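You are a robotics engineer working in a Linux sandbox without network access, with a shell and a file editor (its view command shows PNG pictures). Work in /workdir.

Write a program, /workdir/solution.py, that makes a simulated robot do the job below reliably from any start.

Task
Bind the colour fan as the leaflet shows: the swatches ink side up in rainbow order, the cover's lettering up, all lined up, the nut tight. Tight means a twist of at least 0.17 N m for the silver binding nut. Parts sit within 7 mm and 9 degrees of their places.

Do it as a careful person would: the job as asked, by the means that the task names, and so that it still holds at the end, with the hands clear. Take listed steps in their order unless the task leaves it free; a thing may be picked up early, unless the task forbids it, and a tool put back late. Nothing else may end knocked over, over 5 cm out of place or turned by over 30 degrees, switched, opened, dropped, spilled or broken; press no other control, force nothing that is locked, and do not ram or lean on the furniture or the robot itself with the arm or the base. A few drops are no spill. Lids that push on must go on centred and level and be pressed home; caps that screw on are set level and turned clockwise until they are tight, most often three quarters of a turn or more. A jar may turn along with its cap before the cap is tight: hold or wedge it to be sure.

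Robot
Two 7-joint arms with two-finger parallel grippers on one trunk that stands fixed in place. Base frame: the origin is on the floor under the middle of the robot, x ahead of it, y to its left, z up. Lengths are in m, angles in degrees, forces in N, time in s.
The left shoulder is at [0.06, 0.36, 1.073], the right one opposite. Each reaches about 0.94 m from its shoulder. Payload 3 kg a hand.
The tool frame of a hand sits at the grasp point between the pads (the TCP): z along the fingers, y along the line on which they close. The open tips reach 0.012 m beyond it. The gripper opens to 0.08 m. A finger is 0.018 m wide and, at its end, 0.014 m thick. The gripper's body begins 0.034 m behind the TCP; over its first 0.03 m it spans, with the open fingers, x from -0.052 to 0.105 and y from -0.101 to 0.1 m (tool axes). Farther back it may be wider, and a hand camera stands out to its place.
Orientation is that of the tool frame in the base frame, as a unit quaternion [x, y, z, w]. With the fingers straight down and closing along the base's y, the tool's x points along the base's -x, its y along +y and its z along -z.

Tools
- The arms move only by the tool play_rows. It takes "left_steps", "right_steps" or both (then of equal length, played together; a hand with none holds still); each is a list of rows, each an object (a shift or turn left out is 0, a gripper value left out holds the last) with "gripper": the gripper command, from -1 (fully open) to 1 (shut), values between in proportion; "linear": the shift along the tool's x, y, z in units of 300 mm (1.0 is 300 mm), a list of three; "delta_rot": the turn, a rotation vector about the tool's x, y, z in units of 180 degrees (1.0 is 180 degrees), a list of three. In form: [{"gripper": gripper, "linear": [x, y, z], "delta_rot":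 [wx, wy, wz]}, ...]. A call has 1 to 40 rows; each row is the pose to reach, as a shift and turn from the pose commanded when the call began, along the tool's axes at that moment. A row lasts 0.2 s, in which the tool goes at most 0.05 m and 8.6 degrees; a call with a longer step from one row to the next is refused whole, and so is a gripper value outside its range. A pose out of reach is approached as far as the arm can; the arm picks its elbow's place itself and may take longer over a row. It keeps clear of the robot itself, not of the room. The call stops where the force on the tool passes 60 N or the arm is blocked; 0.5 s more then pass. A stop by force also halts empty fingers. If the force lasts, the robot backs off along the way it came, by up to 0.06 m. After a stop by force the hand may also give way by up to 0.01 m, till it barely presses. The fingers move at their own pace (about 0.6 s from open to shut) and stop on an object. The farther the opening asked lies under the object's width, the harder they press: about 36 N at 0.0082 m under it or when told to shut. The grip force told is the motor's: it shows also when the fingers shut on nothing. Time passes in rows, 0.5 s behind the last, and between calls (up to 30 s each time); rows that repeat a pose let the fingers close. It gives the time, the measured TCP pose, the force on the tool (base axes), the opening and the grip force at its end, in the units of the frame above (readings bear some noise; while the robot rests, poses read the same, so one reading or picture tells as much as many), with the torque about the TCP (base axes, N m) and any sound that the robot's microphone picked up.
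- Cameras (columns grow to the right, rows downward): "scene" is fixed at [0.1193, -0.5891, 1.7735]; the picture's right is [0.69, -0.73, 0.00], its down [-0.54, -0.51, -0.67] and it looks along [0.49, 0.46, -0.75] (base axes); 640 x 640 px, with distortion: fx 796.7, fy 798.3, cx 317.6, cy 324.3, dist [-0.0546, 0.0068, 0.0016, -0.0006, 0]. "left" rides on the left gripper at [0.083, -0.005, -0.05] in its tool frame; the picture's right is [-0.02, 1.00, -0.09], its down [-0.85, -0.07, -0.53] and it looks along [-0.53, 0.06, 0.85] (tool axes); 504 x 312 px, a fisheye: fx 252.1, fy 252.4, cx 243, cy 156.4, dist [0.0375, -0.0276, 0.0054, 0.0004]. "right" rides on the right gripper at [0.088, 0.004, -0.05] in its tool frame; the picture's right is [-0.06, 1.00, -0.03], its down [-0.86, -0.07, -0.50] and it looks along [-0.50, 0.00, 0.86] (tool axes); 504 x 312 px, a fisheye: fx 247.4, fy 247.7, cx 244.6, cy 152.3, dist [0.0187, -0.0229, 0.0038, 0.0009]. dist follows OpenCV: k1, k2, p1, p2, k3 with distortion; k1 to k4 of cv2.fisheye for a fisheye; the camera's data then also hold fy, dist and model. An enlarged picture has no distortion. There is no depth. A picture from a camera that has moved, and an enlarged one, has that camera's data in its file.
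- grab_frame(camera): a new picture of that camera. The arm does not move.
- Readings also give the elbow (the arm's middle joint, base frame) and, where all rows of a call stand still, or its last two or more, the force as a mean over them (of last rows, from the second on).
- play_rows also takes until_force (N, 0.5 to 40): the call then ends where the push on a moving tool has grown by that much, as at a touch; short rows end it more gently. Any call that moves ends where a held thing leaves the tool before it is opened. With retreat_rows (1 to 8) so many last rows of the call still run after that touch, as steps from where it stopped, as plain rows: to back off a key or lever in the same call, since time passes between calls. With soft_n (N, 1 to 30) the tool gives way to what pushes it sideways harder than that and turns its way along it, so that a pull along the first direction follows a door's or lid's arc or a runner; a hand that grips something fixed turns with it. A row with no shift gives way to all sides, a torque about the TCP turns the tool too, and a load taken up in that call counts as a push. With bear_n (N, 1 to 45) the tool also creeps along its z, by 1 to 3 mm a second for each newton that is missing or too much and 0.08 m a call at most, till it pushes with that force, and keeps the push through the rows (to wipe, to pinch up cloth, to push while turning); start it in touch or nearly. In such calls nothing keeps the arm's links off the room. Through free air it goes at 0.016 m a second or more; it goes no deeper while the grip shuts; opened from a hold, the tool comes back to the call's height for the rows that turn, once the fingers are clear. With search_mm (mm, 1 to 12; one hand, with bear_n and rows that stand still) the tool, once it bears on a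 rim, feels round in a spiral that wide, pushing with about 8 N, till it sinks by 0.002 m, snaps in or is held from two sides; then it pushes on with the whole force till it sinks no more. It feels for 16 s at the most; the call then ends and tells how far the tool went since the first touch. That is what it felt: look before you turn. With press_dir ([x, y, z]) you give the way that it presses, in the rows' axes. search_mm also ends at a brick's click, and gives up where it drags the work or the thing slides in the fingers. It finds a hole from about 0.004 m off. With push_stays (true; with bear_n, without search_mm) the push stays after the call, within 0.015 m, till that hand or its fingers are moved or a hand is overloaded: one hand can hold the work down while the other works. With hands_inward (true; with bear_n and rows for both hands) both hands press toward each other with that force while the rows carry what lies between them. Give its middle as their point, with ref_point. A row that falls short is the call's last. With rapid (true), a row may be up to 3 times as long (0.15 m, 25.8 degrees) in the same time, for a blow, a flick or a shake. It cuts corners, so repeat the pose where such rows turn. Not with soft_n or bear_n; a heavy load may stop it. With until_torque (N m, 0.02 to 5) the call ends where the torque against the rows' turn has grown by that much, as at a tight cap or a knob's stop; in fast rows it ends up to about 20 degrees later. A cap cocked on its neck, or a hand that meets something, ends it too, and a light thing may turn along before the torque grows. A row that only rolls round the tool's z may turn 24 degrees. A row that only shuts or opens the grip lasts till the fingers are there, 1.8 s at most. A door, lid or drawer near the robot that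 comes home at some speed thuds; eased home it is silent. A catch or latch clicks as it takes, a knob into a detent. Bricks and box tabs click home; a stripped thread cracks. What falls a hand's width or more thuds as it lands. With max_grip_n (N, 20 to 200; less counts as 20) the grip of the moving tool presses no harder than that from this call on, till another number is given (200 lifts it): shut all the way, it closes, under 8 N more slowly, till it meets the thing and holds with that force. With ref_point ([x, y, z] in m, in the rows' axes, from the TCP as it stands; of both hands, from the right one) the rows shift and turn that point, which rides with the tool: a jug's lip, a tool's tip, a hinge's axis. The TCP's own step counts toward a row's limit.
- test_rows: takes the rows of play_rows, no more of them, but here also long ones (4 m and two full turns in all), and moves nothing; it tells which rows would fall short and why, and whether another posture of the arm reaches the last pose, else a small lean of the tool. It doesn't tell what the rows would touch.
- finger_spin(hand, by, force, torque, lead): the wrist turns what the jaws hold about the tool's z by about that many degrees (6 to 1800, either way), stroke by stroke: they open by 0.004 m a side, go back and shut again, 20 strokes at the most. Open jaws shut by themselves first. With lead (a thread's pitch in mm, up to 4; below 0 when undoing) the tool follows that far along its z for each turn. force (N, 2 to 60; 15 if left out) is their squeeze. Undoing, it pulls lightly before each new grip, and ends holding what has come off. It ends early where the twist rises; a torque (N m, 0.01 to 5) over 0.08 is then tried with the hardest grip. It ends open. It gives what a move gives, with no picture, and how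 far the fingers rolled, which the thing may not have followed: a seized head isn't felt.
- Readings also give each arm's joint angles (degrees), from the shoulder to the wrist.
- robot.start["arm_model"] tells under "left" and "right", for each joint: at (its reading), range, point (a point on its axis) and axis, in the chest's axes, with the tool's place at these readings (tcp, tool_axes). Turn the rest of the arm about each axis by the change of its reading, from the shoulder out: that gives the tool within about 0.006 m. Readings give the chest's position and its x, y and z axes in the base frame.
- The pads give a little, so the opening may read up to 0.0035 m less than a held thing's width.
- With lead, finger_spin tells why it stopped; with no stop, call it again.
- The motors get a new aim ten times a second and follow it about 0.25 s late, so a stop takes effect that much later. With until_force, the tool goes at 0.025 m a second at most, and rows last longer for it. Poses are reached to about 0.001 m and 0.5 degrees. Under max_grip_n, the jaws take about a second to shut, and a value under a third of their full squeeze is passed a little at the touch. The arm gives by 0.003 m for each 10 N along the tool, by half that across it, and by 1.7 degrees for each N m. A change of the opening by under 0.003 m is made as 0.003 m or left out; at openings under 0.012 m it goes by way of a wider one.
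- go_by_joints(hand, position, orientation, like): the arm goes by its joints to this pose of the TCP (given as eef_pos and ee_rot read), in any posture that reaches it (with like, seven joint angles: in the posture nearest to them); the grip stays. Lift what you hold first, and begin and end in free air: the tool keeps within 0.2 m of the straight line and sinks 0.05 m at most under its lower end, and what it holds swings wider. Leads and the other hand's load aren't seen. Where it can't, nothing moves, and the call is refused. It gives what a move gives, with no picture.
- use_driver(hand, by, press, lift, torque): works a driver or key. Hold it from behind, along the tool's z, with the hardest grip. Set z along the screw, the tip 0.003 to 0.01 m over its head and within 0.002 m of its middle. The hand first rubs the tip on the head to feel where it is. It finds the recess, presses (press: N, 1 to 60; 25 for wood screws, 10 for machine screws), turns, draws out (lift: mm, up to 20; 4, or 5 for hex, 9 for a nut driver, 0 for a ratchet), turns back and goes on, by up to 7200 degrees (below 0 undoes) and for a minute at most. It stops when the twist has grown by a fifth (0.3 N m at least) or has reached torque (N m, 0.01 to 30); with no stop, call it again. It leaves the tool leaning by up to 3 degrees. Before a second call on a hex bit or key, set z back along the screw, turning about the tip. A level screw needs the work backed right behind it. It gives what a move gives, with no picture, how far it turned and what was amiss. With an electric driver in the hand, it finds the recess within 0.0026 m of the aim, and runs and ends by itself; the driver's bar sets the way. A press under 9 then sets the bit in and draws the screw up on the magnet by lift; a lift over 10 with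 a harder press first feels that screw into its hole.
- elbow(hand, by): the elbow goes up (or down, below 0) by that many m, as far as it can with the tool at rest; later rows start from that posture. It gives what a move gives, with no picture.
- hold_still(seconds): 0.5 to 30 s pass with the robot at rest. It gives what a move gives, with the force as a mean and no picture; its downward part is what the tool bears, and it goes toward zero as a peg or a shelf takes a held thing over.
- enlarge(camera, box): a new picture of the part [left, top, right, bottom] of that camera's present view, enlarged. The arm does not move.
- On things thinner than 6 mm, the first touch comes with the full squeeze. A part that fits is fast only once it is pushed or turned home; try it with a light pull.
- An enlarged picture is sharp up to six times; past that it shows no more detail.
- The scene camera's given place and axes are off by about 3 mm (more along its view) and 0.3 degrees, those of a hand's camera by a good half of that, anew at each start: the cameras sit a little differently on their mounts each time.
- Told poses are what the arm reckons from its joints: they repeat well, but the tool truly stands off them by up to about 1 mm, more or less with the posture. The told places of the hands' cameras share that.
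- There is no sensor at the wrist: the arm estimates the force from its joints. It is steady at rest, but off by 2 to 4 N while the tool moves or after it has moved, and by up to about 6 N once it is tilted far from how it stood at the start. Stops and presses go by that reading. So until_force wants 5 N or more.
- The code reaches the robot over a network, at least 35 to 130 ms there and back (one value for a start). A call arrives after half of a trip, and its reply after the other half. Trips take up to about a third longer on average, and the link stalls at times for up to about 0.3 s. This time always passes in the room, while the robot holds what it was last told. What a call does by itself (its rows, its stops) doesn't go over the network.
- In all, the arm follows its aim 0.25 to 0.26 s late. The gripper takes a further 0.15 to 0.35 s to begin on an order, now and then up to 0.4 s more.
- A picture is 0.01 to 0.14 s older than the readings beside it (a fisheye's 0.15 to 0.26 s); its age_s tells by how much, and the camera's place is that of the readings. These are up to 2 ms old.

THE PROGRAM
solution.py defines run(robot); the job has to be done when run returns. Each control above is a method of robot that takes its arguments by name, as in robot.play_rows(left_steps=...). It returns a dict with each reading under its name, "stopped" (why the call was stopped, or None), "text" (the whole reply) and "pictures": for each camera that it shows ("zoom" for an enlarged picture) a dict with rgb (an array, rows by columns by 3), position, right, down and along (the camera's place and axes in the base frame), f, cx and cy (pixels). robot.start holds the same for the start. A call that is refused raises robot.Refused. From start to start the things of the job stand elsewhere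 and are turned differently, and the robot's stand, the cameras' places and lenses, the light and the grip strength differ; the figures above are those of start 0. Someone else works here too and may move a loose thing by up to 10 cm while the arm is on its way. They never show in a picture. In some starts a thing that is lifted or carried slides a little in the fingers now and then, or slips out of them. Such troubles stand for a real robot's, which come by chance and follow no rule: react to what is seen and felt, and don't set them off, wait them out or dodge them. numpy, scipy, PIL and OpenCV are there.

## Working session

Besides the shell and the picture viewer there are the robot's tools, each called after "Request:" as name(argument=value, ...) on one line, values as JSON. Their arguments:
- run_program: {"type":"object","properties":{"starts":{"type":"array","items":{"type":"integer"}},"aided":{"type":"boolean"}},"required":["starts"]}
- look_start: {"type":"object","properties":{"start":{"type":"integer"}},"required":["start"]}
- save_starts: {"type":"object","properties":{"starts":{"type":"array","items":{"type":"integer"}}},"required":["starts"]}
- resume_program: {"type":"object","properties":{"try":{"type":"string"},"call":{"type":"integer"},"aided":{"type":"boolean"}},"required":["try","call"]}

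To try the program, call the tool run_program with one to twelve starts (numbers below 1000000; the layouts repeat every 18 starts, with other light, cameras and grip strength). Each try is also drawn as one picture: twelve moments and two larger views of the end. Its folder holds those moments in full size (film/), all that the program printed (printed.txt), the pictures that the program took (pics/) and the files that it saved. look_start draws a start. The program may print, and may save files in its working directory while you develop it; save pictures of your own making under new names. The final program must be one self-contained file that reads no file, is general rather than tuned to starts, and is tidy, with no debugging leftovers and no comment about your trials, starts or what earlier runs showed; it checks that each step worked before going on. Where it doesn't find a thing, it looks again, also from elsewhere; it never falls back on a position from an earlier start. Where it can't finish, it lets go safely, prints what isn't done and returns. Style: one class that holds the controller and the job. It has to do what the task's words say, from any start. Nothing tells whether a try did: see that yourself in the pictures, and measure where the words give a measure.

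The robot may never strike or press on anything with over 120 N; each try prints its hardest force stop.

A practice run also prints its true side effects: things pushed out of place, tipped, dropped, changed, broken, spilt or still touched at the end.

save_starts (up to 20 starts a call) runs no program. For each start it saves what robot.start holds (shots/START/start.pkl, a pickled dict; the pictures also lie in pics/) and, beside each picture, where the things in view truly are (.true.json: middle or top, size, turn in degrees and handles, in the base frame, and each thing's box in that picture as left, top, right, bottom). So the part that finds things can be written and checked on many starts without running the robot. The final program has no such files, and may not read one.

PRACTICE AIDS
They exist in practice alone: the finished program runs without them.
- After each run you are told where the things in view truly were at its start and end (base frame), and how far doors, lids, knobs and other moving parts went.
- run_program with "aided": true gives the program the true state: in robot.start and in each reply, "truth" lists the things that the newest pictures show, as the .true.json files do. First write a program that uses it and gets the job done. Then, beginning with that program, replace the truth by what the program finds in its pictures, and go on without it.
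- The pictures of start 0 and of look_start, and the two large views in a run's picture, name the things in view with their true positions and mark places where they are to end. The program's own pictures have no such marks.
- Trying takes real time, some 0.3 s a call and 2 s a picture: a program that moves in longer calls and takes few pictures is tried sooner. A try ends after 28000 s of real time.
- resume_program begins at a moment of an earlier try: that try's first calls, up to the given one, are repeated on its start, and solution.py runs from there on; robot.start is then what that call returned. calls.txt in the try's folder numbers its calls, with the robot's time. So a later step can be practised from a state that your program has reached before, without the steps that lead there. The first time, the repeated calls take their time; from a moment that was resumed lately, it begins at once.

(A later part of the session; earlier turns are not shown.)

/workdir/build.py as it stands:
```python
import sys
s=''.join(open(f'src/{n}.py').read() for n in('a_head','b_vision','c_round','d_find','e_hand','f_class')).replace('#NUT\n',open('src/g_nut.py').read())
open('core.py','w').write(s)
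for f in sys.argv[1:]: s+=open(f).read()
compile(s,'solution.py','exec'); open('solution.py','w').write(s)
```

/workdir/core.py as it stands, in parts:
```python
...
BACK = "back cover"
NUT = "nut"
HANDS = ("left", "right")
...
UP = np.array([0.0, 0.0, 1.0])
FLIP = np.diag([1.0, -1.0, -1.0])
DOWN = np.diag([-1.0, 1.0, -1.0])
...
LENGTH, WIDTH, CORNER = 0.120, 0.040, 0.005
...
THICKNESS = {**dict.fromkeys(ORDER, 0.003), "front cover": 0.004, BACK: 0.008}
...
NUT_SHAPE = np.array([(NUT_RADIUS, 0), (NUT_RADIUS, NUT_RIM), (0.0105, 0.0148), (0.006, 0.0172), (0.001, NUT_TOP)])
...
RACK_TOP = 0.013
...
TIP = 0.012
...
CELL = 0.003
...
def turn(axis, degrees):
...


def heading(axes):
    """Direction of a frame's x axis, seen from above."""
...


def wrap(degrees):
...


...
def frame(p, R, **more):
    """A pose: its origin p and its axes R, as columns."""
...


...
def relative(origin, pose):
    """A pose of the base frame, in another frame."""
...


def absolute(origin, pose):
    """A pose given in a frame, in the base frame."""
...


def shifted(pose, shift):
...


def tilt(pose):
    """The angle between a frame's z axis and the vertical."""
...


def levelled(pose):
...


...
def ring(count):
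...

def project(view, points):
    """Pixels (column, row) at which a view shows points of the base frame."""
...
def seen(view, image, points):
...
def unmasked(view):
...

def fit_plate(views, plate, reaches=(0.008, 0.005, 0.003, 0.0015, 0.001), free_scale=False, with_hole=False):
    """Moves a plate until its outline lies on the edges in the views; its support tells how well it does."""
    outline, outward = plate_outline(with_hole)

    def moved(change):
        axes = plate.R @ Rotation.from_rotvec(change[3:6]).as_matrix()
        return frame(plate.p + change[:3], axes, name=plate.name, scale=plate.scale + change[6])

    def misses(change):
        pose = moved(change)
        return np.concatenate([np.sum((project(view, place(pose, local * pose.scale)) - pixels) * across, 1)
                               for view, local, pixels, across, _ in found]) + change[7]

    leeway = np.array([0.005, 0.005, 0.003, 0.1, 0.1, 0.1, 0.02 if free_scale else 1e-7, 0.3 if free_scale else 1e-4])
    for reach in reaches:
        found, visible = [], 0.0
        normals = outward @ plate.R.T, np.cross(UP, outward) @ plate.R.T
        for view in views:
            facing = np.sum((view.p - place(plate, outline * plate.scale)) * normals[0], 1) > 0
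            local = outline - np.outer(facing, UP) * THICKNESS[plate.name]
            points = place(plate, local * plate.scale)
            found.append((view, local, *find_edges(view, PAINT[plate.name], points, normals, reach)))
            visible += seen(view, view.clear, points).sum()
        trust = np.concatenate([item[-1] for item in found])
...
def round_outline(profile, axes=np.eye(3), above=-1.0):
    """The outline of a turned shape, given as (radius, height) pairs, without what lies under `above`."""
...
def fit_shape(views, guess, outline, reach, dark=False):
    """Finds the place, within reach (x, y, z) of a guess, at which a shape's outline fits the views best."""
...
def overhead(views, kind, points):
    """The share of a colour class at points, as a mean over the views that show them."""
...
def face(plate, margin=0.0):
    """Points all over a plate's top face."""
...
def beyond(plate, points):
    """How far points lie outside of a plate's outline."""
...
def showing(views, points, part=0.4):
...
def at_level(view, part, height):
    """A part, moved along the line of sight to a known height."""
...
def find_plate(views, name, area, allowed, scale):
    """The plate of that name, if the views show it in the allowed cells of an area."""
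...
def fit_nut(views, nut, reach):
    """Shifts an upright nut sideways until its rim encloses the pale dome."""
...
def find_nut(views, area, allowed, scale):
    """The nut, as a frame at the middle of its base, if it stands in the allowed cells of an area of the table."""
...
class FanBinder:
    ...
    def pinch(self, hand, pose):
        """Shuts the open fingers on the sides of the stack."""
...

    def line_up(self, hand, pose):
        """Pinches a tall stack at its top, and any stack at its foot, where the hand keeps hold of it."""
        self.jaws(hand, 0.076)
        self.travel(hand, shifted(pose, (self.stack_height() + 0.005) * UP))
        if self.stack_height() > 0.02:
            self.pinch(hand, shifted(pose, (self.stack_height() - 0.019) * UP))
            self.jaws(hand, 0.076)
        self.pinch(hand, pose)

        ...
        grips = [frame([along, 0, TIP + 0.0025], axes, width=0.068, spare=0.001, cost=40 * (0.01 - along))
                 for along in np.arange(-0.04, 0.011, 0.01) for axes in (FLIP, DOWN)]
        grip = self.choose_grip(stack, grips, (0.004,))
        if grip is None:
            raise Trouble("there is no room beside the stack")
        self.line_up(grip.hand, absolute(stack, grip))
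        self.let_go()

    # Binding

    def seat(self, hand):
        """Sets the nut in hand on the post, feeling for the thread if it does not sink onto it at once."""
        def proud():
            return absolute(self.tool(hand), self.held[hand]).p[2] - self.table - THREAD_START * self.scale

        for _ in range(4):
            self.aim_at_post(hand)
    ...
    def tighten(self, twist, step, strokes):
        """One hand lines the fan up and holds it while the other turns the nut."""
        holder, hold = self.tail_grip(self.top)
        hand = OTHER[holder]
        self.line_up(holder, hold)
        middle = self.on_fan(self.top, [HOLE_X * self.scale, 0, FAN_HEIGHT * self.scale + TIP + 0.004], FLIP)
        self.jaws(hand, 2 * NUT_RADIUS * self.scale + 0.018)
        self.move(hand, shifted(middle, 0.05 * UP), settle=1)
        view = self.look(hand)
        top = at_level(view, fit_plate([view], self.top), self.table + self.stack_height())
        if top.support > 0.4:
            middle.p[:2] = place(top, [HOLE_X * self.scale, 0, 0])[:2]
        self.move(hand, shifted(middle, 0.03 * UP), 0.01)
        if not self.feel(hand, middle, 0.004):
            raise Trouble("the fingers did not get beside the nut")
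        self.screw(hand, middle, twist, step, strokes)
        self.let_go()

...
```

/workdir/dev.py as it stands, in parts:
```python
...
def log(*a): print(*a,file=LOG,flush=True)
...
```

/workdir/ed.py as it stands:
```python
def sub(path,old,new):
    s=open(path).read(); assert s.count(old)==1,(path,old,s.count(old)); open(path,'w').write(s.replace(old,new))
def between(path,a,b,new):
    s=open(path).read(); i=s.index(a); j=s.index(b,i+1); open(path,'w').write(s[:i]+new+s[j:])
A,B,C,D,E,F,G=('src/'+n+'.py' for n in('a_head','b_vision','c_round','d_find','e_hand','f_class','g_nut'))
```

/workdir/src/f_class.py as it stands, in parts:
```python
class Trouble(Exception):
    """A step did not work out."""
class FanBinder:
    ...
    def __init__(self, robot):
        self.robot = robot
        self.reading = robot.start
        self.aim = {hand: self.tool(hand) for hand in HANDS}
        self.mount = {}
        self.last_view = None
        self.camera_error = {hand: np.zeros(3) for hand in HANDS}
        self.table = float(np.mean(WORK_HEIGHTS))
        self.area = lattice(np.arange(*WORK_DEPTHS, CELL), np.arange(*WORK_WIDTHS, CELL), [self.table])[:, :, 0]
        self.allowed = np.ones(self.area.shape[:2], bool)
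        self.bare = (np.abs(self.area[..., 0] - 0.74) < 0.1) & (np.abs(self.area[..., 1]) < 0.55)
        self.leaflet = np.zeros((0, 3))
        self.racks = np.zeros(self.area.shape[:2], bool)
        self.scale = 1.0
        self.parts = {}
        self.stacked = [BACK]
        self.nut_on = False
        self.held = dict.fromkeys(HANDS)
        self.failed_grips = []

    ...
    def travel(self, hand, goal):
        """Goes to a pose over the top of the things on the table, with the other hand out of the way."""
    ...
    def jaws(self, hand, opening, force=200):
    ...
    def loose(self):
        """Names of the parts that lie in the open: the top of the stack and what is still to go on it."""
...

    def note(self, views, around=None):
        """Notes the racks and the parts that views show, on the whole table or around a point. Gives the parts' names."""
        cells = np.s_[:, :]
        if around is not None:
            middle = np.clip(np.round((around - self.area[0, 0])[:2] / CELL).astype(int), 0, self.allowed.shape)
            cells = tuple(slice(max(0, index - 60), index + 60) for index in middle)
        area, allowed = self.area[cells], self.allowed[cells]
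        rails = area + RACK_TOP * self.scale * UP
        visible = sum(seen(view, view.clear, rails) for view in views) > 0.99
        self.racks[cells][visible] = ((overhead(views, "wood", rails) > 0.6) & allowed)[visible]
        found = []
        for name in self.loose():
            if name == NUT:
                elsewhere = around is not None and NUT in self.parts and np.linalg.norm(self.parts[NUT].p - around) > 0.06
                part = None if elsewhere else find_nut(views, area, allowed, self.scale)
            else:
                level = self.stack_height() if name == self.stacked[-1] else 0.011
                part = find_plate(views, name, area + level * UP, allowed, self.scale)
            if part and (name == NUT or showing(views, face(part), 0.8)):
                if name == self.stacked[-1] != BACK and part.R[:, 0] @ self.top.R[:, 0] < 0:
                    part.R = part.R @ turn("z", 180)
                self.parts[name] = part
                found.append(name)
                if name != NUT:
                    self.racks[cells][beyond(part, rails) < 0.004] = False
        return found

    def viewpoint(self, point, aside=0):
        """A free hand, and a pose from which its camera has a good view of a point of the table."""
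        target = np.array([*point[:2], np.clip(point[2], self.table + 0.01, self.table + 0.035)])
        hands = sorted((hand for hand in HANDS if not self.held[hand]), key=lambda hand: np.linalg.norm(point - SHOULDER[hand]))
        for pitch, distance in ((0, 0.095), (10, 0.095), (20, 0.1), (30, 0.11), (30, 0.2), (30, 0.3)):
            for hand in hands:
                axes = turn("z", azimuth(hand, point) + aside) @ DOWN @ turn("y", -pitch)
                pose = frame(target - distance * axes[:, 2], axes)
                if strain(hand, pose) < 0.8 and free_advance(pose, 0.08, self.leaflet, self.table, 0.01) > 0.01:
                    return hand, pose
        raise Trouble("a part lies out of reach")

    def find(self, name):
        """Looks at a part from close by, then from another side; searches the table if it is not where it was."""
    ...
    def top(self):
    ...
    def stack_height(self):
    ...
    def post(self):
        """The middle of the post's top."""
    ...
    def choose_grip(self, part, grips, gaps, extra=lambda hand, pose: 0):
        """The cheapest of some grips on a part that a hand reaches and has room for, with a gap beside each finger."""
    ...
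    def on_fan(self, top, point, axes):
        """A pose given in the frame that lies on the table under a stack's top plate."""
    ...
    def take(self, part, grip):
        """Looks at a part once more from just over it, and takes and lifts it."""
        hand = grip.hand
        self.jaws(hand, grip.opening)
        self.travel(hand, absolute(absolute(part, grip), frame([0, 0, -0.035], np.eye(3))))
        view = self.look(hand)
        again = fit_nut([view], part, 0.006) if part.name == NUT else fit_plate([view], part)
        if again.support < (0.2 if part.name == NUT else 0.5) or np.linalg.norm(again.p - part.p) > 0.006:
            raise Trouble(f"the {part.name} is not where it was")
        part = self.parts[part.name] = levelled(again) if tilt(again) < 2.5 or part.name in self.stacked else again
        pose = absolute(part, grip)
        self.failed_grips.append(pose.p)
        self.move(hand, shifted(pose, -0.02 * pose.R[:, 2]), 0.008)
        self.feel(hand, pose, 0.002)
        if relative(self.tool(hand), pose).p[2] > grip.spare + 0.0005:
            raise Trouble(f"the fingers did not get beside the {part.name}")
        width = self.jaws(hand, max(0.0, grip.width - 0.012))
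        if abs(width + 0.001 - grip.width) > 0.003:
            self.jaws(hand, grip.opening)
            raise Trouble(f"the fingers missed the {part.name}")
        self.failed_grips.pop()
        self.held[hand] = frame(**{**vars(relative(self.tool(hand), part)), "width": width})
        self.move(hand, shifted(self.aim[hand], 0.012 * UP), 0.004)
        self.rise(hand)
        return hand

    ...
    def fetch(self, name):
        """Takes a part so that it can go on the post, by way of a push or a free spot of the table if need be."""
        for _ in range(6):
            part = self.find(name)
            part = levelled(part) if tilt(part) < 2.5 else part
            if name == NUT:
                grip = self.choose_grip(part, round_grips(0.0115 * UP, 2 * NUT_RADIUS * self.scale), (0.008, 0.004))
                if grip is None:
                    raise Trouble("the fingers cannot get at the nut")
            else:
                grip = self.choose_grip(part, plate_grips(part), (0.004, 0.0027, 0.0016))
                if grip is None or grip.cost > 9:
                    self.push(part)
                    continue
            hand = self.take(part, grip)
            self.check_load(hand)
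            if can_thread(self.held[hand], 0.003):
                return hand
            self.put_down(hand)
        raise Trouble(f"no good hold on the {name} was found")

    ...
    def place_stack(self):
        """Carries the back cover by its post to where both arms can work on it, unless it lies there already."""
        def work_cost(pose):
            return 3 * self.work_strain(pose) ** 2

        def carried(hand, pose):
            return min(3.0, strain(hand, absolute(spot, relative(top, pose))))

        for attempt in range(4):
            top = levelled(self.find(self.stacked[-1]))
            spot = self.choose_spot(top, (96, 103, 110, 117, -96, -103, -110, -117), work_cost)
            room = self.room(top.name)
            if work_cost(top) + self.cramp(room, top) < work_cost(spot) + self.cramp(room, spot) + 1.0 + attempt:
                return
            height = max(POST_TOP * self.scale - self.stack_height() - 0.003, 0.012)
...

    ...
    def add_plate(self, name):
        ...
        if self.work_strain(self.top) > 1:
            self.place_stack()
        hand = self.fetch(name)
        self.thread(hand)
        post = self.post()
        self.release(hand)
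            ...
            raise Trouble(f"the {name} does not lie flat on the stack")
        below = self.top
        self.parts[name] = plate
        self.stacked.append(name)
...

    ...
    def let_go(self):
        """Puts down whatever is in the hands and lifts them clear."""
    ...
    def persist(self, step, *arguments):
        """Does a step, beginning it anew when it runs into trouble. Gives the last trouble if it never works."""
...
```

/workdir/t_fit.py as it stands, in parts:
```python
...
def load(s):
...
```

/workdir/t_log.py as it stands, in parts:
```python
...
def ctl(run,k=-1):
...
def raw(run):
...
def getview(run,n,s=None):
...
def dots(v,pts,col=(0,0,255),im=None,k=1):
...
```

View /workdir/view/m.png

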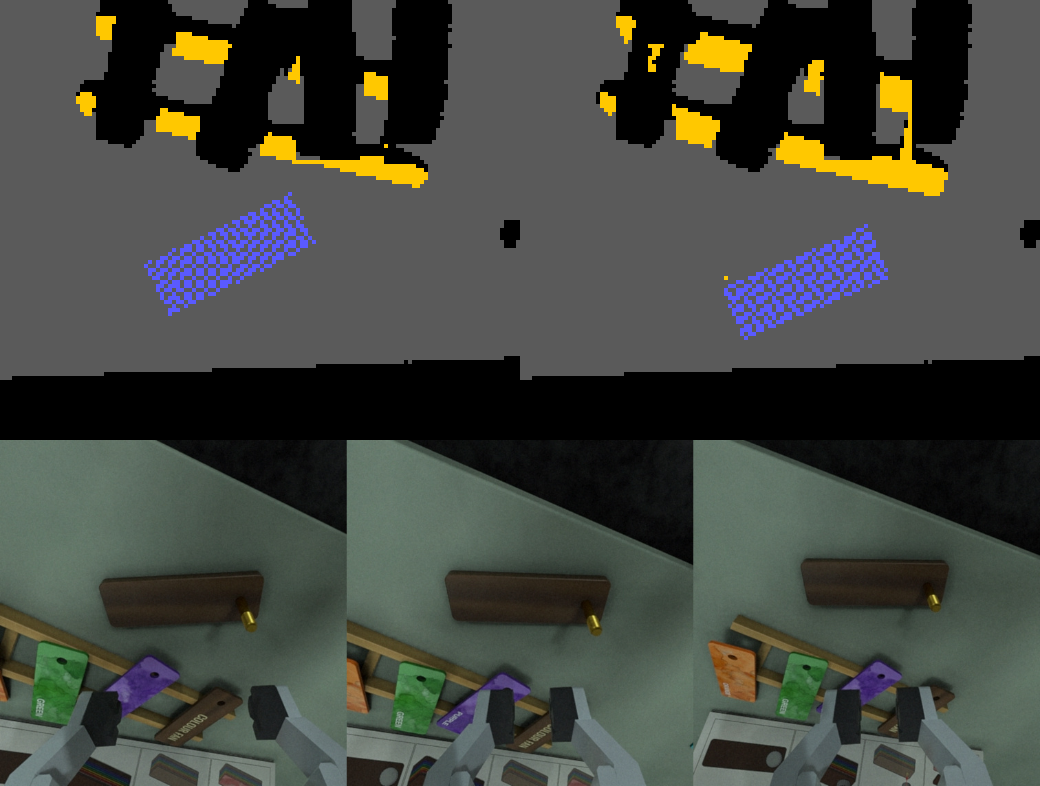

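```bash
cd /workdir && cat > e.py <<'E'
from ed import *
sub(B,'free_scale=False, with_hole=False):','free_scale=False, with_hole=False, flat=False):')
sub(B,'''    for reach in reaches:
        found, visible''','''    leeway[2:5] *= 1e-4 if flat else 1
    for reach in reaches:
        found, visible''')
between(F,'    def note(self','    def viewpoint','''    def settle(self, views, plate):
        """Corrects a plate's height by what it must be resting on."""
        thickness = THICKNESS[plate.name] * self.scale
        heights = [self.stack_height()] if plate.name in self.stacked else [thickness, thickness + RACK_TOP * self.scale]
        level = min(self.table + np.array(heights), key=lambda level: abs(level - plate.p[2]))
        if plate.name in self.stacked or (tilt(plate) < 3 and abs(level - plate.p[2]) < 0.003):
            return fit_plate(views, levelled(at_level(views[0], plate, level)), (0.005, 0.003, 0.0015, 0.001), flat=True)
        sunk = self.table + thickness - face(plate)[:, 2].min()
        return at_level(views[0], plate, plate.p[2] + sunk) if sunk > -0.003 else plate

    def note(self, views, around=None):
        """Notes the parts and the racks that views show, on the whole table or around a point. Gives the parts' names."""
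        cells = np.s_[:, :]
        if around is not None:
            middle = np.clip(np.round((around - self.area[0, 0])[:2] / CELL).astype(int), 0, self.allowed.shape)
            cells = tuple(slice(max(0, index - 60), index + 60) for index in middle)
        area, allowed, racks = self.area[cells], self.allowed[cells], self.racks[cells]
        rails = area + RACK_TOP * self.scale * UP
        wood = (overhead(views, "wood", rails) > 0.6) & allowed
        found = []
        for name in self.loose():
            if name == NUT:
                elsewhere = around is not None and NUT in self.parts and np.linalg.norm(self.parts[NUT].p - around) > 0.06
                part = None if elsewhere else find_nut(views, area, allowed, self.scale)
            else:
                level = self.stack_height() if name in self.stacked else 0.011
                part = find_plate(views, name, area + level * UP, allowed, self.scale)
                whole = showing(views, face(part), 0.8) if part else []
                part = self.settle(whole, part) if whole else None
            if part:
                if name == self.stacked[-1] != BACK and part.R[:, 0] @ self.top.R[:, 0] < 0:
                    part.R = part.R @ turn("z", 180)
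                self.parts[name] = part
                found.append(name)
                if name != NUT:
                    wood &= beyond(part, rails) > 0.004
        if around is not None and self.stacked[-1] in self.parts:
            wood &= racks | (np.linalg.norm(rails - self.post(), axis=-1) > 0.055)
        visible = sum(seen(view, view.clear, rails) for view in views) > 0.99
        racks[visible] = wood[visible]
        return found

''')
sub(F,'''        again = fit_nut([view], part, 0.006) if part.name == NUT else fit_plate([view], part)
''','''        again = fit_nut([view], part, 0.006) if part.name == NUT else self.settle([view], fit_plate([view], part))
''')
sub(F,'''        part = self.parts[part.name] = levelled(again) if tilt(again) < 2.5 or part.name in self.stacked else again
''','''        part = self.parts[part.name] = again
''')
sub(F,'''            part = levelled(part) if tilt(part) < 2.5 else part
''','')
sub(F,'top = levelled(self.find(self.stacked[-1]))','top = self.find(self.stacked[-1])')
sub(F,'''        self.nut_on = False
''','''        self.askew = False
        self.nut_on = False
''')
sub(F,'''            self.place_stack()
        hand = self.fetch(name)''','''            self.place_stack()
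        if self.askew:
            self.square()
        hand = self.fetch(name)''')
between(F,'''        below = self.top
''','#NUT','''        self.askew = abs(wrap(heading(plate.R) - heading(self.top.R))) > 6
        self.parts[name] = frame(**{**vars(plate), "p": [*self.top.p[:2], level], "R": self.top.R}) if self.askew else plate
        self.stacked.append(name)
        self.failed_grips.clear()

''')
between(G,'    def line_up','    # Binding','''    def line_up(self, poses, hands=HANDS):
        """Pinches the stack at the best of some poses: a tall one at its top first, then at its foot, and keeps hold."""
        stack = frame([*self.top.p[:2], self.table], np.eye(3), name="stack")
        grips = [frame(pose.p - stack.p, pose.R, width=width, spare=0.001,
                       cost=40 * np.linalg.norm(pose.p - self.post()) + 150 * (0.07 - width))
                 for pose in poses for width in np.linspace(WIDTH * self.scale + 0.002, 0.07, 7)]
        grip = self.choose_grip(stack, grips, (0.003,), lambda hand, pose: 0 if hand in hands else np.inf)
        if grip is None:
            raise Trouble("there is no room beside the stack")
        hand, pose = grip.hand, absolute(stack, grip)
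        self.jaws(hand, grip.opening)
        self.travel(hand, shifted(pose, (self.stack_height() + 0.005) * UP))
        if self.stack_height() > 0.02:
            self.pinch(hand, shifted(pose, (self.stack_height() - 0.019) * UP))
            self.jaws(hand, grip.opening)
        self.pinch(hand, pose)
        self.askew = False

    def square(self):
        """Lines the plates up, taking hold as near to the post as it can, where they stand out least."""
        self.line_up([self.on_fan(self.top, [along, 0, TIP + 0.0025], axes)
                      for along in np.arange(-0.04, 0.011, 0.01) for axes in (FLIP, DOWN)])
        self.let_go()

''')
sub(G,'self.line_up(holder, hold)','self.line_up([hold], [holder])')
E
python3 e.py && cat > x_bind.py <<'E'
def experiment(s):
    s.askew=False
    t=s.persist(s.bind); log('RESULT',t)
    s.persist(s.let_go)
    for h in HANDS: s.persist(s.park,h)
E
python3 mkresume.py 026_start15 407 x_bind.py
```

```text
(no output)
```

Request:
resume_program(try="026_start15", call=407, aided=true)

```text
start 15: the program ran to its end; ended at 653 s after 87 calls; force stops 0; side effects: none; picture: runs/027_start15/film.png
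truly, at the start (base frame, m): fan back cover middle [0.682, 0.282, 0.765], turned -84.0 degrees; purple swatch middle [0.791, -0.034, 0.756], turned -3.0 degrees; blue swatch middle [0.82, 0.395, 0.756], turned 7.0 degrees; teal swatch middle [0.84, 0.197, 0.75], turned 17.0 degrees; green swatch middle [0.788, -0.104, 0.756], turned -3.0 degrees; yellow swatch middle [0.824, 0.314, 0.756], turned 6.0 degrees; orange swatch middle [0.784, -0.173, 0.756], turned -3.0 degrees; red swatch middle [0.837, 0.257, 0.753], turned 6.0 degrees; fan front cover middle [0.795, 0.035, 0.756], turned -3.0 degrees; silver binding nut middle [0.874, 0.102, 0.751], turned -68.0 degrees; drying rack middle [0.769, -0.076, 0.748], turned -84.0 degrees; drying rack middle [0.845, 0.336, 0.748], turned -55.0 degrees
truly, at the end (base frame, m): fan back cover middle [0.674, 0.051, 0.765], turned -75.0 degrees; purple swatch middle [0.673, 0.05, 0.752], turned -75.0 degrees; blue swatch middle [0.674, 0.05, 0.755], turned -74.0 degrees; teal swatch middle [0.674, 0.05, 0.758], turned -74.0 degrees; green swatch middle [0.674, 0.051, 0.761], turned -74.0 degrees; yellow swatch middle [0.674, 0.05, 0.765], turned -74.0 degrees; orange swatch middle [0.674, 0.051, 0.768], turned -74.0 degrees; red swatch middle [0.674, 0.05, 0.771], turned -75.0 degrees; fan front cover middle [0.674, 0.051, 0.775], turned -75.0 degrees; silver binding nut middle [0.662, 0.096, 0.793], turned 34.0 degrees
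```

```bash
cd /workdir && cut -c1-170 runs/027_start15/log.txt | head -75; grep -E "TROUBLE|RESULT" runs/027_start15/log.txt
```

```text
BIND
 INSPECT
   #408 play_rows left [670.0 52.7 869.8] y-26.8 t0.1 F[1.4, -0.4, -2.1] Mz-0.07 w0.0512 g0.1 @523.3 
  find -> <front cover[670.5 52.3 775.0] h102.2 t0.0 sup=0.807> v103 true [0.671, 0.051, 0.775] 102.0 0
 SQUARE
  choose_grip -> <[-2.1 9.8 14.5] h102.2 t0.0 cos=3.07 ope=0.076 left> v103 
  #410 play_rows left [670.0 52.8 869.9] y-26.8 t0.2 F[1.4, -0.3, -2.2] Mz-0.07 w0.0762 g0.0 @524.4 
  #411 play_rows left [668.7 62.1 830.5] y-78.0 t0.2 F[0.2, -0.3, -0.7] Mz0.19 w0.0762 g0.1 @526.4 
  #412 play_rows left [668.3 62.2 794.6] y-77.8 t0.2 F[2.4, -0.5, -1.2] Mz0.16 w0.0762 g0.1 @527.9 
  #413 play_rows left [668.3 61.9 770.7] y-77.7 t0.1 F[2.1, 0.2, -0.9] Mz0.14 w0.0762 g0.1 @529.8 
  #414 play_rows left [668.3 61.8 770.9] y-77.8 t0.2 F[2.1, 0.0, -0.5] Mz0.14 w0.0428 g61.0 @531.0 
  #415 play_rows left [668.4 61.7 770.8] y-77.8 t0.4 F[2.5, 0.4, -0.8] Mz0.04 w0.0759 g0.1 @532.1 
  #416 play_rows left [668.3 61.3 754.1] y-77.8 t0.4 F[2.8, -1.2, -0.1] Mz0.3 w0.0759 g0.1 @533.7 
  #417 play_rows left [668.3 61.3 754.2] y-77.8 t0.3 F[3.4, -1.7, -0.3] Mz0.3 w0.0423 g61.4 @535.2 
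  #418 play_rows left [668.3 61.3 754.2] y-77.8 t0.3 F[2.9, -1.2, -0.3] Mz0.3 w0.0563 g0.0 @536.4 
  #419 play_rows left [668.2 61.8 829.5] y-77.7 t0.1 F[1.7, -2.0, -0.9] Mz0.0 w0.0563 g0.1 @537.7 
 FETCH nut
   #420 play_rows left [840.0 114.2 843.6] y-17.4 t20.2 F[0.5, -0.9, -1.1] Mz0.13 w0.0563 g0.0 @540.3 
  find -> <nut[873.8 102.2 740.1] h0.0 t0.0 sup=0.417> v104 true [0.874, 0.102, 0.751] 112.0 0
  choose_grip -> <[-1.2 0.3 14.2] h-15.0 t24.0 cos=6.03 ope=0.0425 left> v104 
  TAKE <nut[873.8 102.2 740.1] h0.0 t0.0 sup=0.417> <[-1.2 0.3 14.2] h-15.0 t24.0 cos=6.03 ope=0.0425 left>
   #422 play_rows left [840.1 114.2 843.8] y-17.5 t20.2 F[0.5, -0.9, -1.2] Mz0.13 w0.0423 g0.1 @541.4 
   #423 play_rows left [858.7 107.0 829.9] y165.1 t23.8 F[2.4, -0.1, -1.4] Mz0.12 w0.0423 g0.1 @546.5 
   #424 play_rows left [859.2 106.1 786.3] y165.2 t23.8 F[1.7, 0.6, -0.8] Mz0.0 w0.0423 g0.0 @548.1 
   #426 play_rows left [864.8 104.1 772.4] y165.1 t24.0 F[0.6, -1.3, -0.5] Mz0.29 w0.0423 g0.1 @549.1 
   #427 play_rows left [872.9 102.3 755.6] y165.2 t24.1 F[1.5, -1.3, 0.9] Mz0.27 w0.0423 g0.0 @551.7 
   #428 play_rows left [873.1 102.8 755.6] y165.1 t24.1 F[2.0, 0.0, 1.1] Mz0.21 w0.0255 g60.9 @553.0 
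   #429 play_rows left [873.5 102.4 765.9] y165.2 t24.1 F[2.4, 0.0, -2.0] Mz0.06 w0.0255 g60.2 @554.4 
   #430 play_rows left [873.0 102.0 829.1] y165.1 t24.0 F[0.2, -0.2, -1.7] Mz0.03 w0.0255 g61.1 @555.7 
  take -> left v105 
  check_load -> v106 v106 <nut[-7.3 -0.2 13.7] h0.0 t24.1 sup=0.317>
  PUT_DOWN left
   choose_spot -> <nut[766.0 126.0 740.1] h-14.9 t0.0> v106 
   #432 play_rows left [766.5 125.6 830.1] y165.2 t24.1 F[3.2, -1.6, -2.1] Mz0.08 w0.0255 g61.0 @557.4 
   #433 play_rows left [766.9 125.4 800.2] y165.1 t24.1 F[2.3, -1.4, -1.9] Mz0.15 w0.0255 g61.8 @558.7 
   #434 play_rows left [767.1 126.0 755.6] y165.1 t24.1 F[1.9, -1.3, -0.5] Mz0.31 w0.0255 g60.8 @562.7 stopped in row 17 (left hand): the force on the tool changed by as 
   #435 play_rows left [767.1 126.0 755.6] y165.1 t24.1 F[1.9, -1.0, -0.4] Mz0.3 w0.0353 g0.1 @563.6 
   #436 play_rows left [766.8 126.1 770.5] y165.1 t24.1 F[2.2, -0.3, 0.0] Mz-0.02 w0.0353 g0.0 @565.0 
   #437 play_rows left [766.4 125.1 830.1] y165.2 t24.1 F[0.5, 0.3, -1.1] Mz-0.13 w0.0353 g0.0 @566.1 
   #438 play_rows left [765.7 125.3 844.8] y-18.4 t0.5 F[0.5, -0.6, -1.7] Mz0.1 w0.0353 g0.1 @571.7 
  find -> <nut[767.0 126.2 740.1] h0.0 t0.0 sup=0.433> v107 true [0.768, 0.126, 0.751] 112.0 0
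  choose_grip -> <[0.0 0.0 14.5] h0.0 t0.0 cos=0.861 ope=0.0425 left> v107 
  TAKE <nut[767.0 126.2 740.1] h0.0 t0.0 sup=0.433> <[0.0 0.0 14.5] h0.0 t0.0 cos=0.861 ope=0.0425 left>
   #440 play_rows left [766.0 125.3 844.8] y-18.4 t0.3 F[0.9, -0.2, -1.8] Mz0.1 w0.0423 g0.1 @572.8 
   #441 play_rows left [767.6 125.8 830.5] y179.5 t0.0 F[0.8, -1.0, -0.9] Mz-0.03 w0.0423 g0.1 @577.4 
   #442 play_rows left [767.2 125.9 789.9] y179.8 t0.0 F[1.8, -1.1, -0.1] Mz0.01 w0.0423 g0.0 @578.9 
   #444 play_rows left [768.2 126.8 774.2] y179.8 t0.0 F[1.5, -2.4, -1.4] Mz0.04 w0.0423 g0.0 @579.9 
   #445 play_rows left [769.0 126.7 755.3] y179.8 t0.0 F[0.6, -1.7, -1.4] Mz0.15 w0.0423 g0.1 @582.6 
   #446 play_rows left [768.6 126.5 754.7] y-179.8 t0.0 F[1.0, -1.8, -1.3] Mz0.2 w0.0255 g61.7 @583.7 
   #447 play_rows left [768.4 127.0 767.0] y-179.8 t0.0 F[0.5, -1.5, -2.7] Mz-0.14 w0.0255 g60.8 @585.1 
   #448 play_rows left [768.0 126.6 829.8] y-179.8 t0.1 F[2.3, -0.1, -0.9] Mz-0.06 w0.0255 g60.8 @586.4 
  take -> left v108 
  check_load -> v109 v109 <nut[2.0 0.2 11.8] h0.0 t0.0 sup=0.49>
 fetch -> left v109 
 SEAT left
  #450 play_rows left [713.1 55.7 830.2] y-78.0 t0.4 F[1.8, -2.0, -0.4] Mz0.04 w0.0255 g60.4 @589.7 
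  #451 play_rows left [712.4 56.0 810.7] y-77.6 t0.1 F[1.4, -0.7, -2.1] Mz0.2 w0.0255 g61.4 @591.1 
  check_load -> v110 v110 <nut[2.0 0.0 11.8] h0.0 t0.0 sup=0.53>
  #453 play_rows left [630.3 38.5 810.5] y-77.6 t0.1 F[1.7, 0.1, -0.9] Mz0.09 w0.0255 g61.3 @592.8 
  check_load -> v111 v111 <nut[2.1 0.1 11.8] h0.0 t0.0 sup=0.371>
  sight_post -> [660.7 97.6 788.0] v111 <front cover[670.2 52.3 776.0] h102.0 t0.3 sup=0.749>[660.6 98.0 776.1]
  #455 play_rows left [660.3 95.1 811.6] y-77.6 t0.3 F[0.3, -0.3, -1.0] Mz-0.08 w0.0255 g61.3 @593.9 
  #456 play_rows left [661.7 95.4 807.4] y-77.6 t0.1 F[0.9, -0.2, -1.1] Mz0.01 w0.0255 g61.2 @594.7 
  #457 play_rows left [661.4 95.6 801.9] y-77.6 t0.1 F[1.5, 1.0, -0.7] Mz0.19 w0.0255 g60.9 @596.0 
  check_load -> v112 v112 <nut[2.5 0.2 11.8] h0.0 t0.0 sup=0.413>
  #459 play_rows left [660.7 95.5 806.7] y-77.6 t0.1 F[1.6, 0.1, -2.0] Mz0.04 w0.0255 g61.5 @597.0 
  #460 play_rows left [661.0 95.6 801.6] y-77.6 t0.1 F[1.0, 0.1, -1.4] Mz0.2 w0.0255 g61.1 @598.3 
  check_load -> v113 v113 <nut[2.2 -0.1 11.8] h0.0 t0.0 sup=0.404>
  #462 play_rows left [661.1 96.0 801.2] y-77.6 t0.1 F[0.9, 0.4, -0.9] Mz0.14 w0.0255 g61.0 @599.8 stopped in row 4 (left hand): the force on the tool changed by as much 
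  #463 play_rows left [661.1 95.8 801.0] y-77.5 t0.1 F[-0.6, 2.1, 2.7] Mz0.06 w0.0255 g61.2 @600.9 
  #464 play_rows left [661.3 95.7 797.0] y-77.4 t0.2 F[0.3, -4.8, 8.6] Mz0.01 w0.0255 g61.0 @618.5  TEXT left joints allow a turn about the tool's z of: [190.0, -200.0] /
 #465 play_rows left [661.3 95.8 797.1] y-77.4 t0.2 F[1.6, -2.3, -0.4] Mz0.06 w0.0353 g0.1 @620.0 
 #466 play_rows left [661.3 97.8 807.7] y-77.9 t0.2 F[1.9, -2.2, -1.9] Mz0.0 w0.0353 g0.0 @621.5 
TROUBLE bind the left arm was held up # 466 v 113
#467 play_rows left [661.1 97.4 829.4] y-77.9 t0.2 F[0.5, -1.3, -1.2] Mz-0.07 w0.0353 g0.2 @622.5 
TROUBLE bind the left arm was held up # 466 v 113
TROUBLE square there is no room beside the stack # 471 v 115
TROUBLE square there is no room beside the stack # 473 v 116
TROUBLE square there is no room beside the stack # 477 v 118
TROUBLE square there is no room beside the stack # 481 v 120
TROUBLE square there is no room beside the stack # 485 v 122
TROUBLE square there is no room beside the stack # 489 v 124
TROUBLE square there is no room beside the stack # 493 v 126
RESULT there is no room beside the stack
```

```bash
cd /workdir && grep "#464" runs/027_start15/log.txt | cut -c100-700; sed -n 76,86p runs/027_start15/log.txt | cut -c1-170; cat > t_map.py <<'E'
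from t_log import *
import sys
run=sys.argv[1]
s=ctl(run)
im=np.zeros(s.bare.shape+(3,),np.uint8); im[s.bare]=(90,90,90); im[s.racks]=(0,200,255)
for n in s.loose():
    if n in s.parts:
        c=np.round(((face(s.parts[n]) if n!=NUT else s.parts[n].p+0.01*ring(20))-s.area[0,0])[:,:2]/CELL).astype(int); im[c[:,0],c[:,1],0]=255
j=int((s.top.p[1]-s.area[0,0,1])/CELL)
im=im[:170,max(0,j-85):j+85][::-1,::-1]; im=cv2.resize(im,(480,480),interpolation=0)
cv2.imwrite('view/m.png',np.hstack([im]+[cv2.resize(getview(run,int(n),s).im,(480,480),interpolation=cv2.INTER_AREA) for n in sys.argv[2:]]))
E
python3 t_map.py 027_start15 113 114
```

```text
 TEXT left joints allow a turn about the tool's z of: [190.0, -200.0] / the left tool went since the first touch: [0.0005, 0.0003, 0.0]
BIND
 INSPECT
   #468 play_rows left [670.3 51.8 869.9] y-26.7 t0.4 F[0.4, -2.6, -2.0] Mz0.09 w0.0353 g0.1 @624.8 
   #470 play_rows left [672.3 51.6 869.8] y8.4 t0.2 F[0.7, 0.0, -1.2] Mz0.07 w0.0353 g0.0 @626.9 
  find -> <front cover[674.0 50.5 775.0] h106.4 t0.0 sup=0.677> v115 true [0.674, 0.051, 0.775] 105.0 0
  nut_gap -> 0.0112 v115 
 inspect -> 0.0112 v115 
 SQUARE
TROUBLE square there is no room beside the stack # 471 v 115
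BIND
 INSPECT
```

View /workdir/view/m.png

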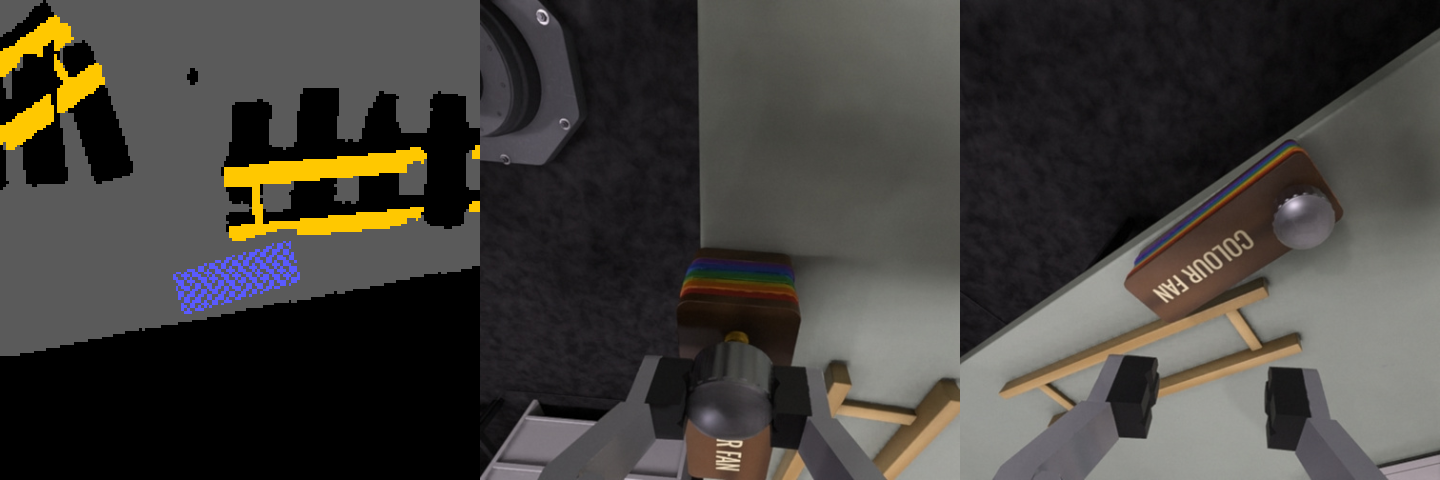

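```bash
cd /workdir && cat > t2.py <<'E'
from t_log import *
run='027_start15'; s=ctl(run); print(s.scale,s.camera_error)
ims=[]
for n in (109,110,111):
    v=getview(run,n,s); nut=absolute(v.tool,frame([-0.5e-3,0,0.0143],FLIP,scale=s.scale))
    ol=round_outline(NUT_SHAPE*s.scale,nut.R)
    k=3; im=cv2.resize(v.im,None,fx=k,fy=k,interpolation=cv2.INTER_CUBIC)
    im=np.clip(255*(im/255.)**0.6,0,255).astype(np.uint8)
    for reach,col in (((0.003,0.003,0),(0,255,0)),([0.0072]*3,(0,0,255))):
        f=fit_shape([unmasked(v)],nut.p,ol,reach); print(n,np.round(relative(v.tool,f).p*1e3,1),round(f.support,3))
        dots(v,ol(v,f.p)[0],col,im,k)
    c=(project(v,nut.p+0.009*UP)*k).astype(int); ims.append(im[c[1]-260:c[1]+260,c[0]-230:c[0]+230])
cv2.imwrite('view/m.png',np.hstack(ims))
E
python3 t2.py; grep -h "check_load" runs/026_start15/log.txt | awk '{print $5,$6,$7,$8,$9,$10}' | uniq | cut -c1-60 | awk 'NR%1==0' | head -70 | paste - - 
```

```text
1.0596600644896275 {'left': array([-0.0006992 ,  0.00029809,  0.00220065]), 'right': array([-1.29932520e-03,  2.10000000e-03, -4.42464737e-20])}
109 [-3.6 -0.5 14.3] 0.404
109 [ 2.1  0.2 11.8] 0.488
110 [-2.8 -0.4 14.3] 0.371
110 [ 1.8 -0.  12.1] 0.531
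111 [-3.5 -0.3 14.3] 0.369
111 [-8.2 -0.  16.7] 0.39
<purple[-34.6 -0.2 4.0] h0.2 t0.2 sup=0.878>	<purple[9.6 -0.1 8.9] h0.2 t0.2 sup=1.01>
<purple[-11.8 0.1 10.5] h-0.2 t0.3 sup=0.965>	<purple[-11.9 0.1 10.6] h-0.3 t0.4 sup=0.975>
<purple[-11.8 0.1 10.5] h-0.3 t0.2 sup=0.951>	<purple[-11.8 0.1 10.4] h-0.3 t0.4 sup=0.907>
<purple[-11.8 0.0 10.5] h-0.3 t0.4 sup=0.832>	<blue[-7.3 0.1 9.0] h-0.3 t0.3 sup=0.941>
<blue[-7.3 0.1 9.1] h-0.4 t0.4 sup=0.954>	<blue[-7.2 0.0 9.1] h-0.3 t0.7 sup=0.939>
<blue[-7.2 0.1 9.0] h-0.3 t0.6 sup=0.933>	<blue[-7.2 0.1 9.0] h-0.3 t0.6 sup=0.94>
<blue[-7.2 0.1 9.0] h-0.3 t0.6 sup=0.929>	<blue[-7.2 0.1 9.0] h-0.3 t0.6 sup=0.933>
<blue[-7.2 0.1 9.1] h-0.3 t0.5 sup=0.81>	<teal[-9.4 0.2 5.6] h-0.4 t1.3 sup=0.955>
<teal[-9.3 0.2 5.4] h-0.4 t1.2 sup=0.947>	<teal[-9.2 0.2 5.5] h-0.4 t1.2 sup=0.938>
<teal[-9.2 0.2 5.6] h-0.4 t1.3 sup=0.926>	<teal[-9.2 0.2 5.6] h-0.4 t1.3 sup=0.921>
<teal[-9.3 0.2 5.6] h-0.4 t1.5 sup=0.801>	<green[-12.6 -0.2 3.2] h0.2 t0.2 sup=0.914>
<green[-12.6 -0.1 3.2] h0.2 t0.2 sup=0.888>	<green[-12.7 -0.2 3.3] h0.2 t0.3 sup=0.819>
<green[-12.7 -0.2 3.2] h0.2 t0.3 sup=0.82>	<green[-12.7 -0.2 3.3] h0.2 t0.3 sup=0.836>
<green[-12.7 -0.2 3.3] h0.2 t0.3 sup=0.817>	<green[-12.7 -0.2 3.3] h0.2 t0.3 sup=0.742>
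<yellow[-51.5 -0.1 3.2] h0.0 t0.7 sup=0.76>	<yellow[10.5 0.1 9.0] h0.1 t0.3 sup=0.982>
<yellow[10.6 0.1 9.0] h0.1 t0.3 sup=0.979>	<yellow[10.6 0.0 8.9] h0.1 t0.3 sup=0.985>
<yellow[10.5 0.0 8.9] h0.1 t0.4 sup=0.875>	<yellow[10.5 0.1 8.9] h0.0 t0.4 sup=0.789>
<orange[-5.8 -0.1 4.2] h0.1 t0.3 sup=0.67>	<orange[-5.9 -0.2 4.2] h0.1 t0.5 sup=0.908>
<orange[-6.0 -0.2 9.4] h0.1 t3.1 sup=0.935>	<orange[-6.0 -0.1 9.4] h0.1 t3.2 sup=0.849>
<orange[-6.0 -0.1 9.4] h0.1 t3.1 sup=0.856>	<orange[-6.0 -0.1 9.4] h0.1 t3.2 sup=0.867>
<orange[-6.0 -0.1 9.4] h0.1 t3.1 sup=0.862>	<orange[-6.0 -0.1 9.4] h0.1 t3.1 sup=0.844>
<red[-8.2 -0.1 8.9] h1.0 t0.5 sup=0.892>	<red[9.5 0.0 3.6] h-0.0 t0.7 sup=0.954>
<red[9.5 -0.0 3.5] h-0.0 t0.6 sup=0.982>	<red[9.5 -0.1 3.6] h-0.1 t0.9 sup=0.954>
<red[9.5 -0.2 3.4] h-0.1 t0.4 sup=0.928>	<red[9.5 -0.2 3.4] h-0.1 t0.3 sup=0.815>
<front cover[-47.6 -0.1 14.1] h0.2 t11.1	<front cover[-10.7 1.1 9.3] h-0.1 t8.1
<front cover[-7.3 0.2 9.3] h-0.4 t0.7	<front cover[-7.2 0.1 9.2] h-0.4 t0.4
<front cover[-7.0 0.1 9.0] h-0.3 t0.5	<front cover[-7.2 0.1 9.2] h-0.4 t0.4
<front cover[-7.1 0.0 9.2] h-0.4 t0.6	
```

View /workdir/view/m.png

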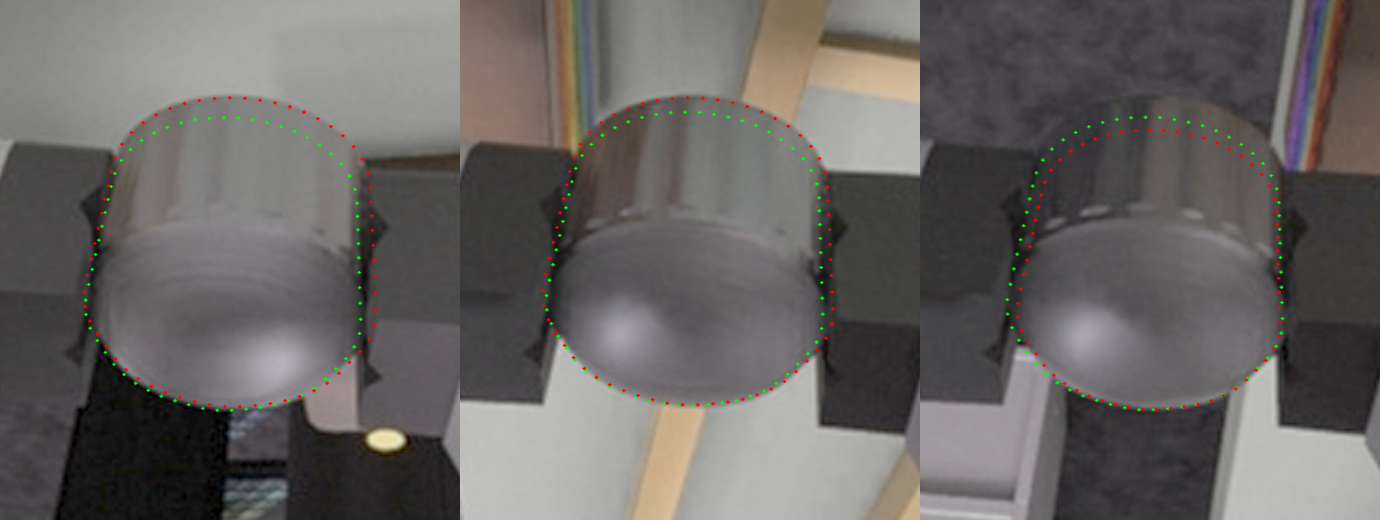

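```bash
cd /workdir && cat > t3.py <<'E'
import json,glob
for n in range(0,20):
    for f in glob.glob(f'shots/{n}/pics/*scene*.true.json'):
        T=json.load(open(f)); T=T if isinstance(T,list) else T.get('things',T)
        d={t['name']:t for t in T}
        if 'silver binding nut' in d and 'fan back cover' in d: print(n,d['silver binding nut']['size'],d['fan back cover']['size'],round(d['fan back cover']['size'][0]/.12,3))
E
python3 t3.py; for r in 016 017 018; do grep -h -E "check_load.*nut" runs/${r}_start0/log.txt | head -4; done; grep -h SURVEY runs/0*/log.txt | cut -c1-110 | sort -u
```

```text
0 [0.026, 0.026, 0.019] [0.124, 0.041, 0.046] 1.033
1 [0.025, 0.025, 0.018] [0.119, 0.04, 0.044] 0.992
2 [0.025, 0.025, 0.018] [0.118, 0.039, 0.044] 0.983
3 [0.023, 0.023, 0.017] [0.112, 0.037, 0.042] 0.933
4 [0.026, 0.026, 0.019] [0.125, 0.042, 0.047] 1.042
5 [0.025, 0.025, 0.018] [0.122, 0.041, 0.046] 1.017
6 [0.025, 0.025, 0.018] [0.122, 0.041, 0.046] 1.017
7 [0.027, 0.027, 0.019] [0.128, 0.043, 0.048] 1.067
8 [0.024, 0.024, 0.017] [0.114, 0.038, 0.043] 0.95
9 [0.026, 0.026, 0.019] [0.126, 0.042, 0.047] 1.05
10 [0.026, 0.026, 0.018] [0.123, 0.041, 0.046] 1.025
11 [0.027, 0.027, 0.019] [0.13, 0.043, 0.049] 1.083
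12 [0.024, 0.024, 0.017] [0.115, 0.038, 0.043] 0.958
13 [0.023, 0.023, 0.017] [0.112, 0.037, 0.042] 0.933
14 [0.026, 0.026, 0.019] [0.124, 0.041, 0.046] 1.033
15 [0.027, 0.027, 0.019] [0.128, 0.043, 0.048] 1.067
16 [0.026, 0.026, 0.019] [0.124, 0.041, 0.046] 1.033
17 [0.023, 0.023, 0.017] [0.111, 0.037, 0.041] 0.925
18 [0.026, 0.026, 0.019] [0.124, 0.041, 0.046] 1.033
19 [0.025, 0.025, 0.018] [0.119, 0.04, 0.044] 0.992
SURVEY 0.7327065833671322 0.9896264743876875 {'left': '[2.1 -0.0 -1.0]', 'right': '[-0.4 1.4 0.7]'} []
SURVEY 0.7379452698802544 1.0233116067675274 {'left': '[1.4 1.9 -1.2]', 'right': '[-1.8 2.0 0.4]'} []
SURVEY 0.740055307349674 1.0596600644896275 {'left': '[-0.7 0.3 2.2]', 'right': '[-1.3 2.1 -0.0]'} []
```

```bash
cd /workdir && cat > t4.py <<'E'
from t_log import *
import glob,os
ims=[]
for run in ['016_start0','017_start0','018_start0','027_start15']:
    if not os.path.exists(f'runs/{run}/views.pkl'): continue
    s=ctl(run if run>'026' else '015_start0'); R=raw(run)
    ns=[n for n,t in R.items() if t[6] is not None and t[6].name==NUT and tilt(t[6])<5][:3]
    for n in ns:
        v=getview(run,n,s); nut=absolute(v.tool,frame([0,0,0.0143],FLIP,scale=s.scale))
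        ol=round_outline(NUT_SHAPE*s.scale,nut.R); out=[run,n,v.hand,np.round(v.held.p*1e3,1),v.opening]
        for reach in ((0.003,0.003,0),[0.0072]*3):
            f=fit_shape([unmasked(v)],nut.p,ol,reach); out+=[np.round(relative(v.tool,f).p*1e3,1),round(f.support,3)]
        print(*out)
E
python3 t4.py
```

```text
017_start0 97 left [-0.6 -0.  14.2] 0.0245 [-0.6  0.  14.3] 0.437 [ 0.4  0.1 13.5] 0.46
018_start0 98 left [-0.6 -0.  14.2] 0.0245 [-0.8  0.2 14.3] 0.482 [ 0.2  0.2 13.5] 0.535
018_start0 99 left [-0.6 -0.  14.2] 0.0245 [-0.6  0.1 14.3] 0.461 [ 0.5  0.1 13.5] 0.511
018_start0 100 left [-0.6 -0.  14.2] 0.0245 [-0.7  0.2 14.3] 0.389 [ 0.6  0.1 13.3] 0.453
027_start15 109 left [-0.4 -0.1 14.6] 0.0255 [-3.6 -0.5 14.3] 0.404 [ 2.1  0.2 11.8] 0.488
027_start15 110 left [ 2.   0.2 11.8] 0.0255 [-2.7 -0.4 14.3] 0.371 [ 1.8 -0.  12. ] 0.532
027_start15 111 left [ 2.   0.  11.8] 0.0255 [-3.5 -0.4 14.3] 0.368 [-5.1 -0.2 15.2] 0.39
```

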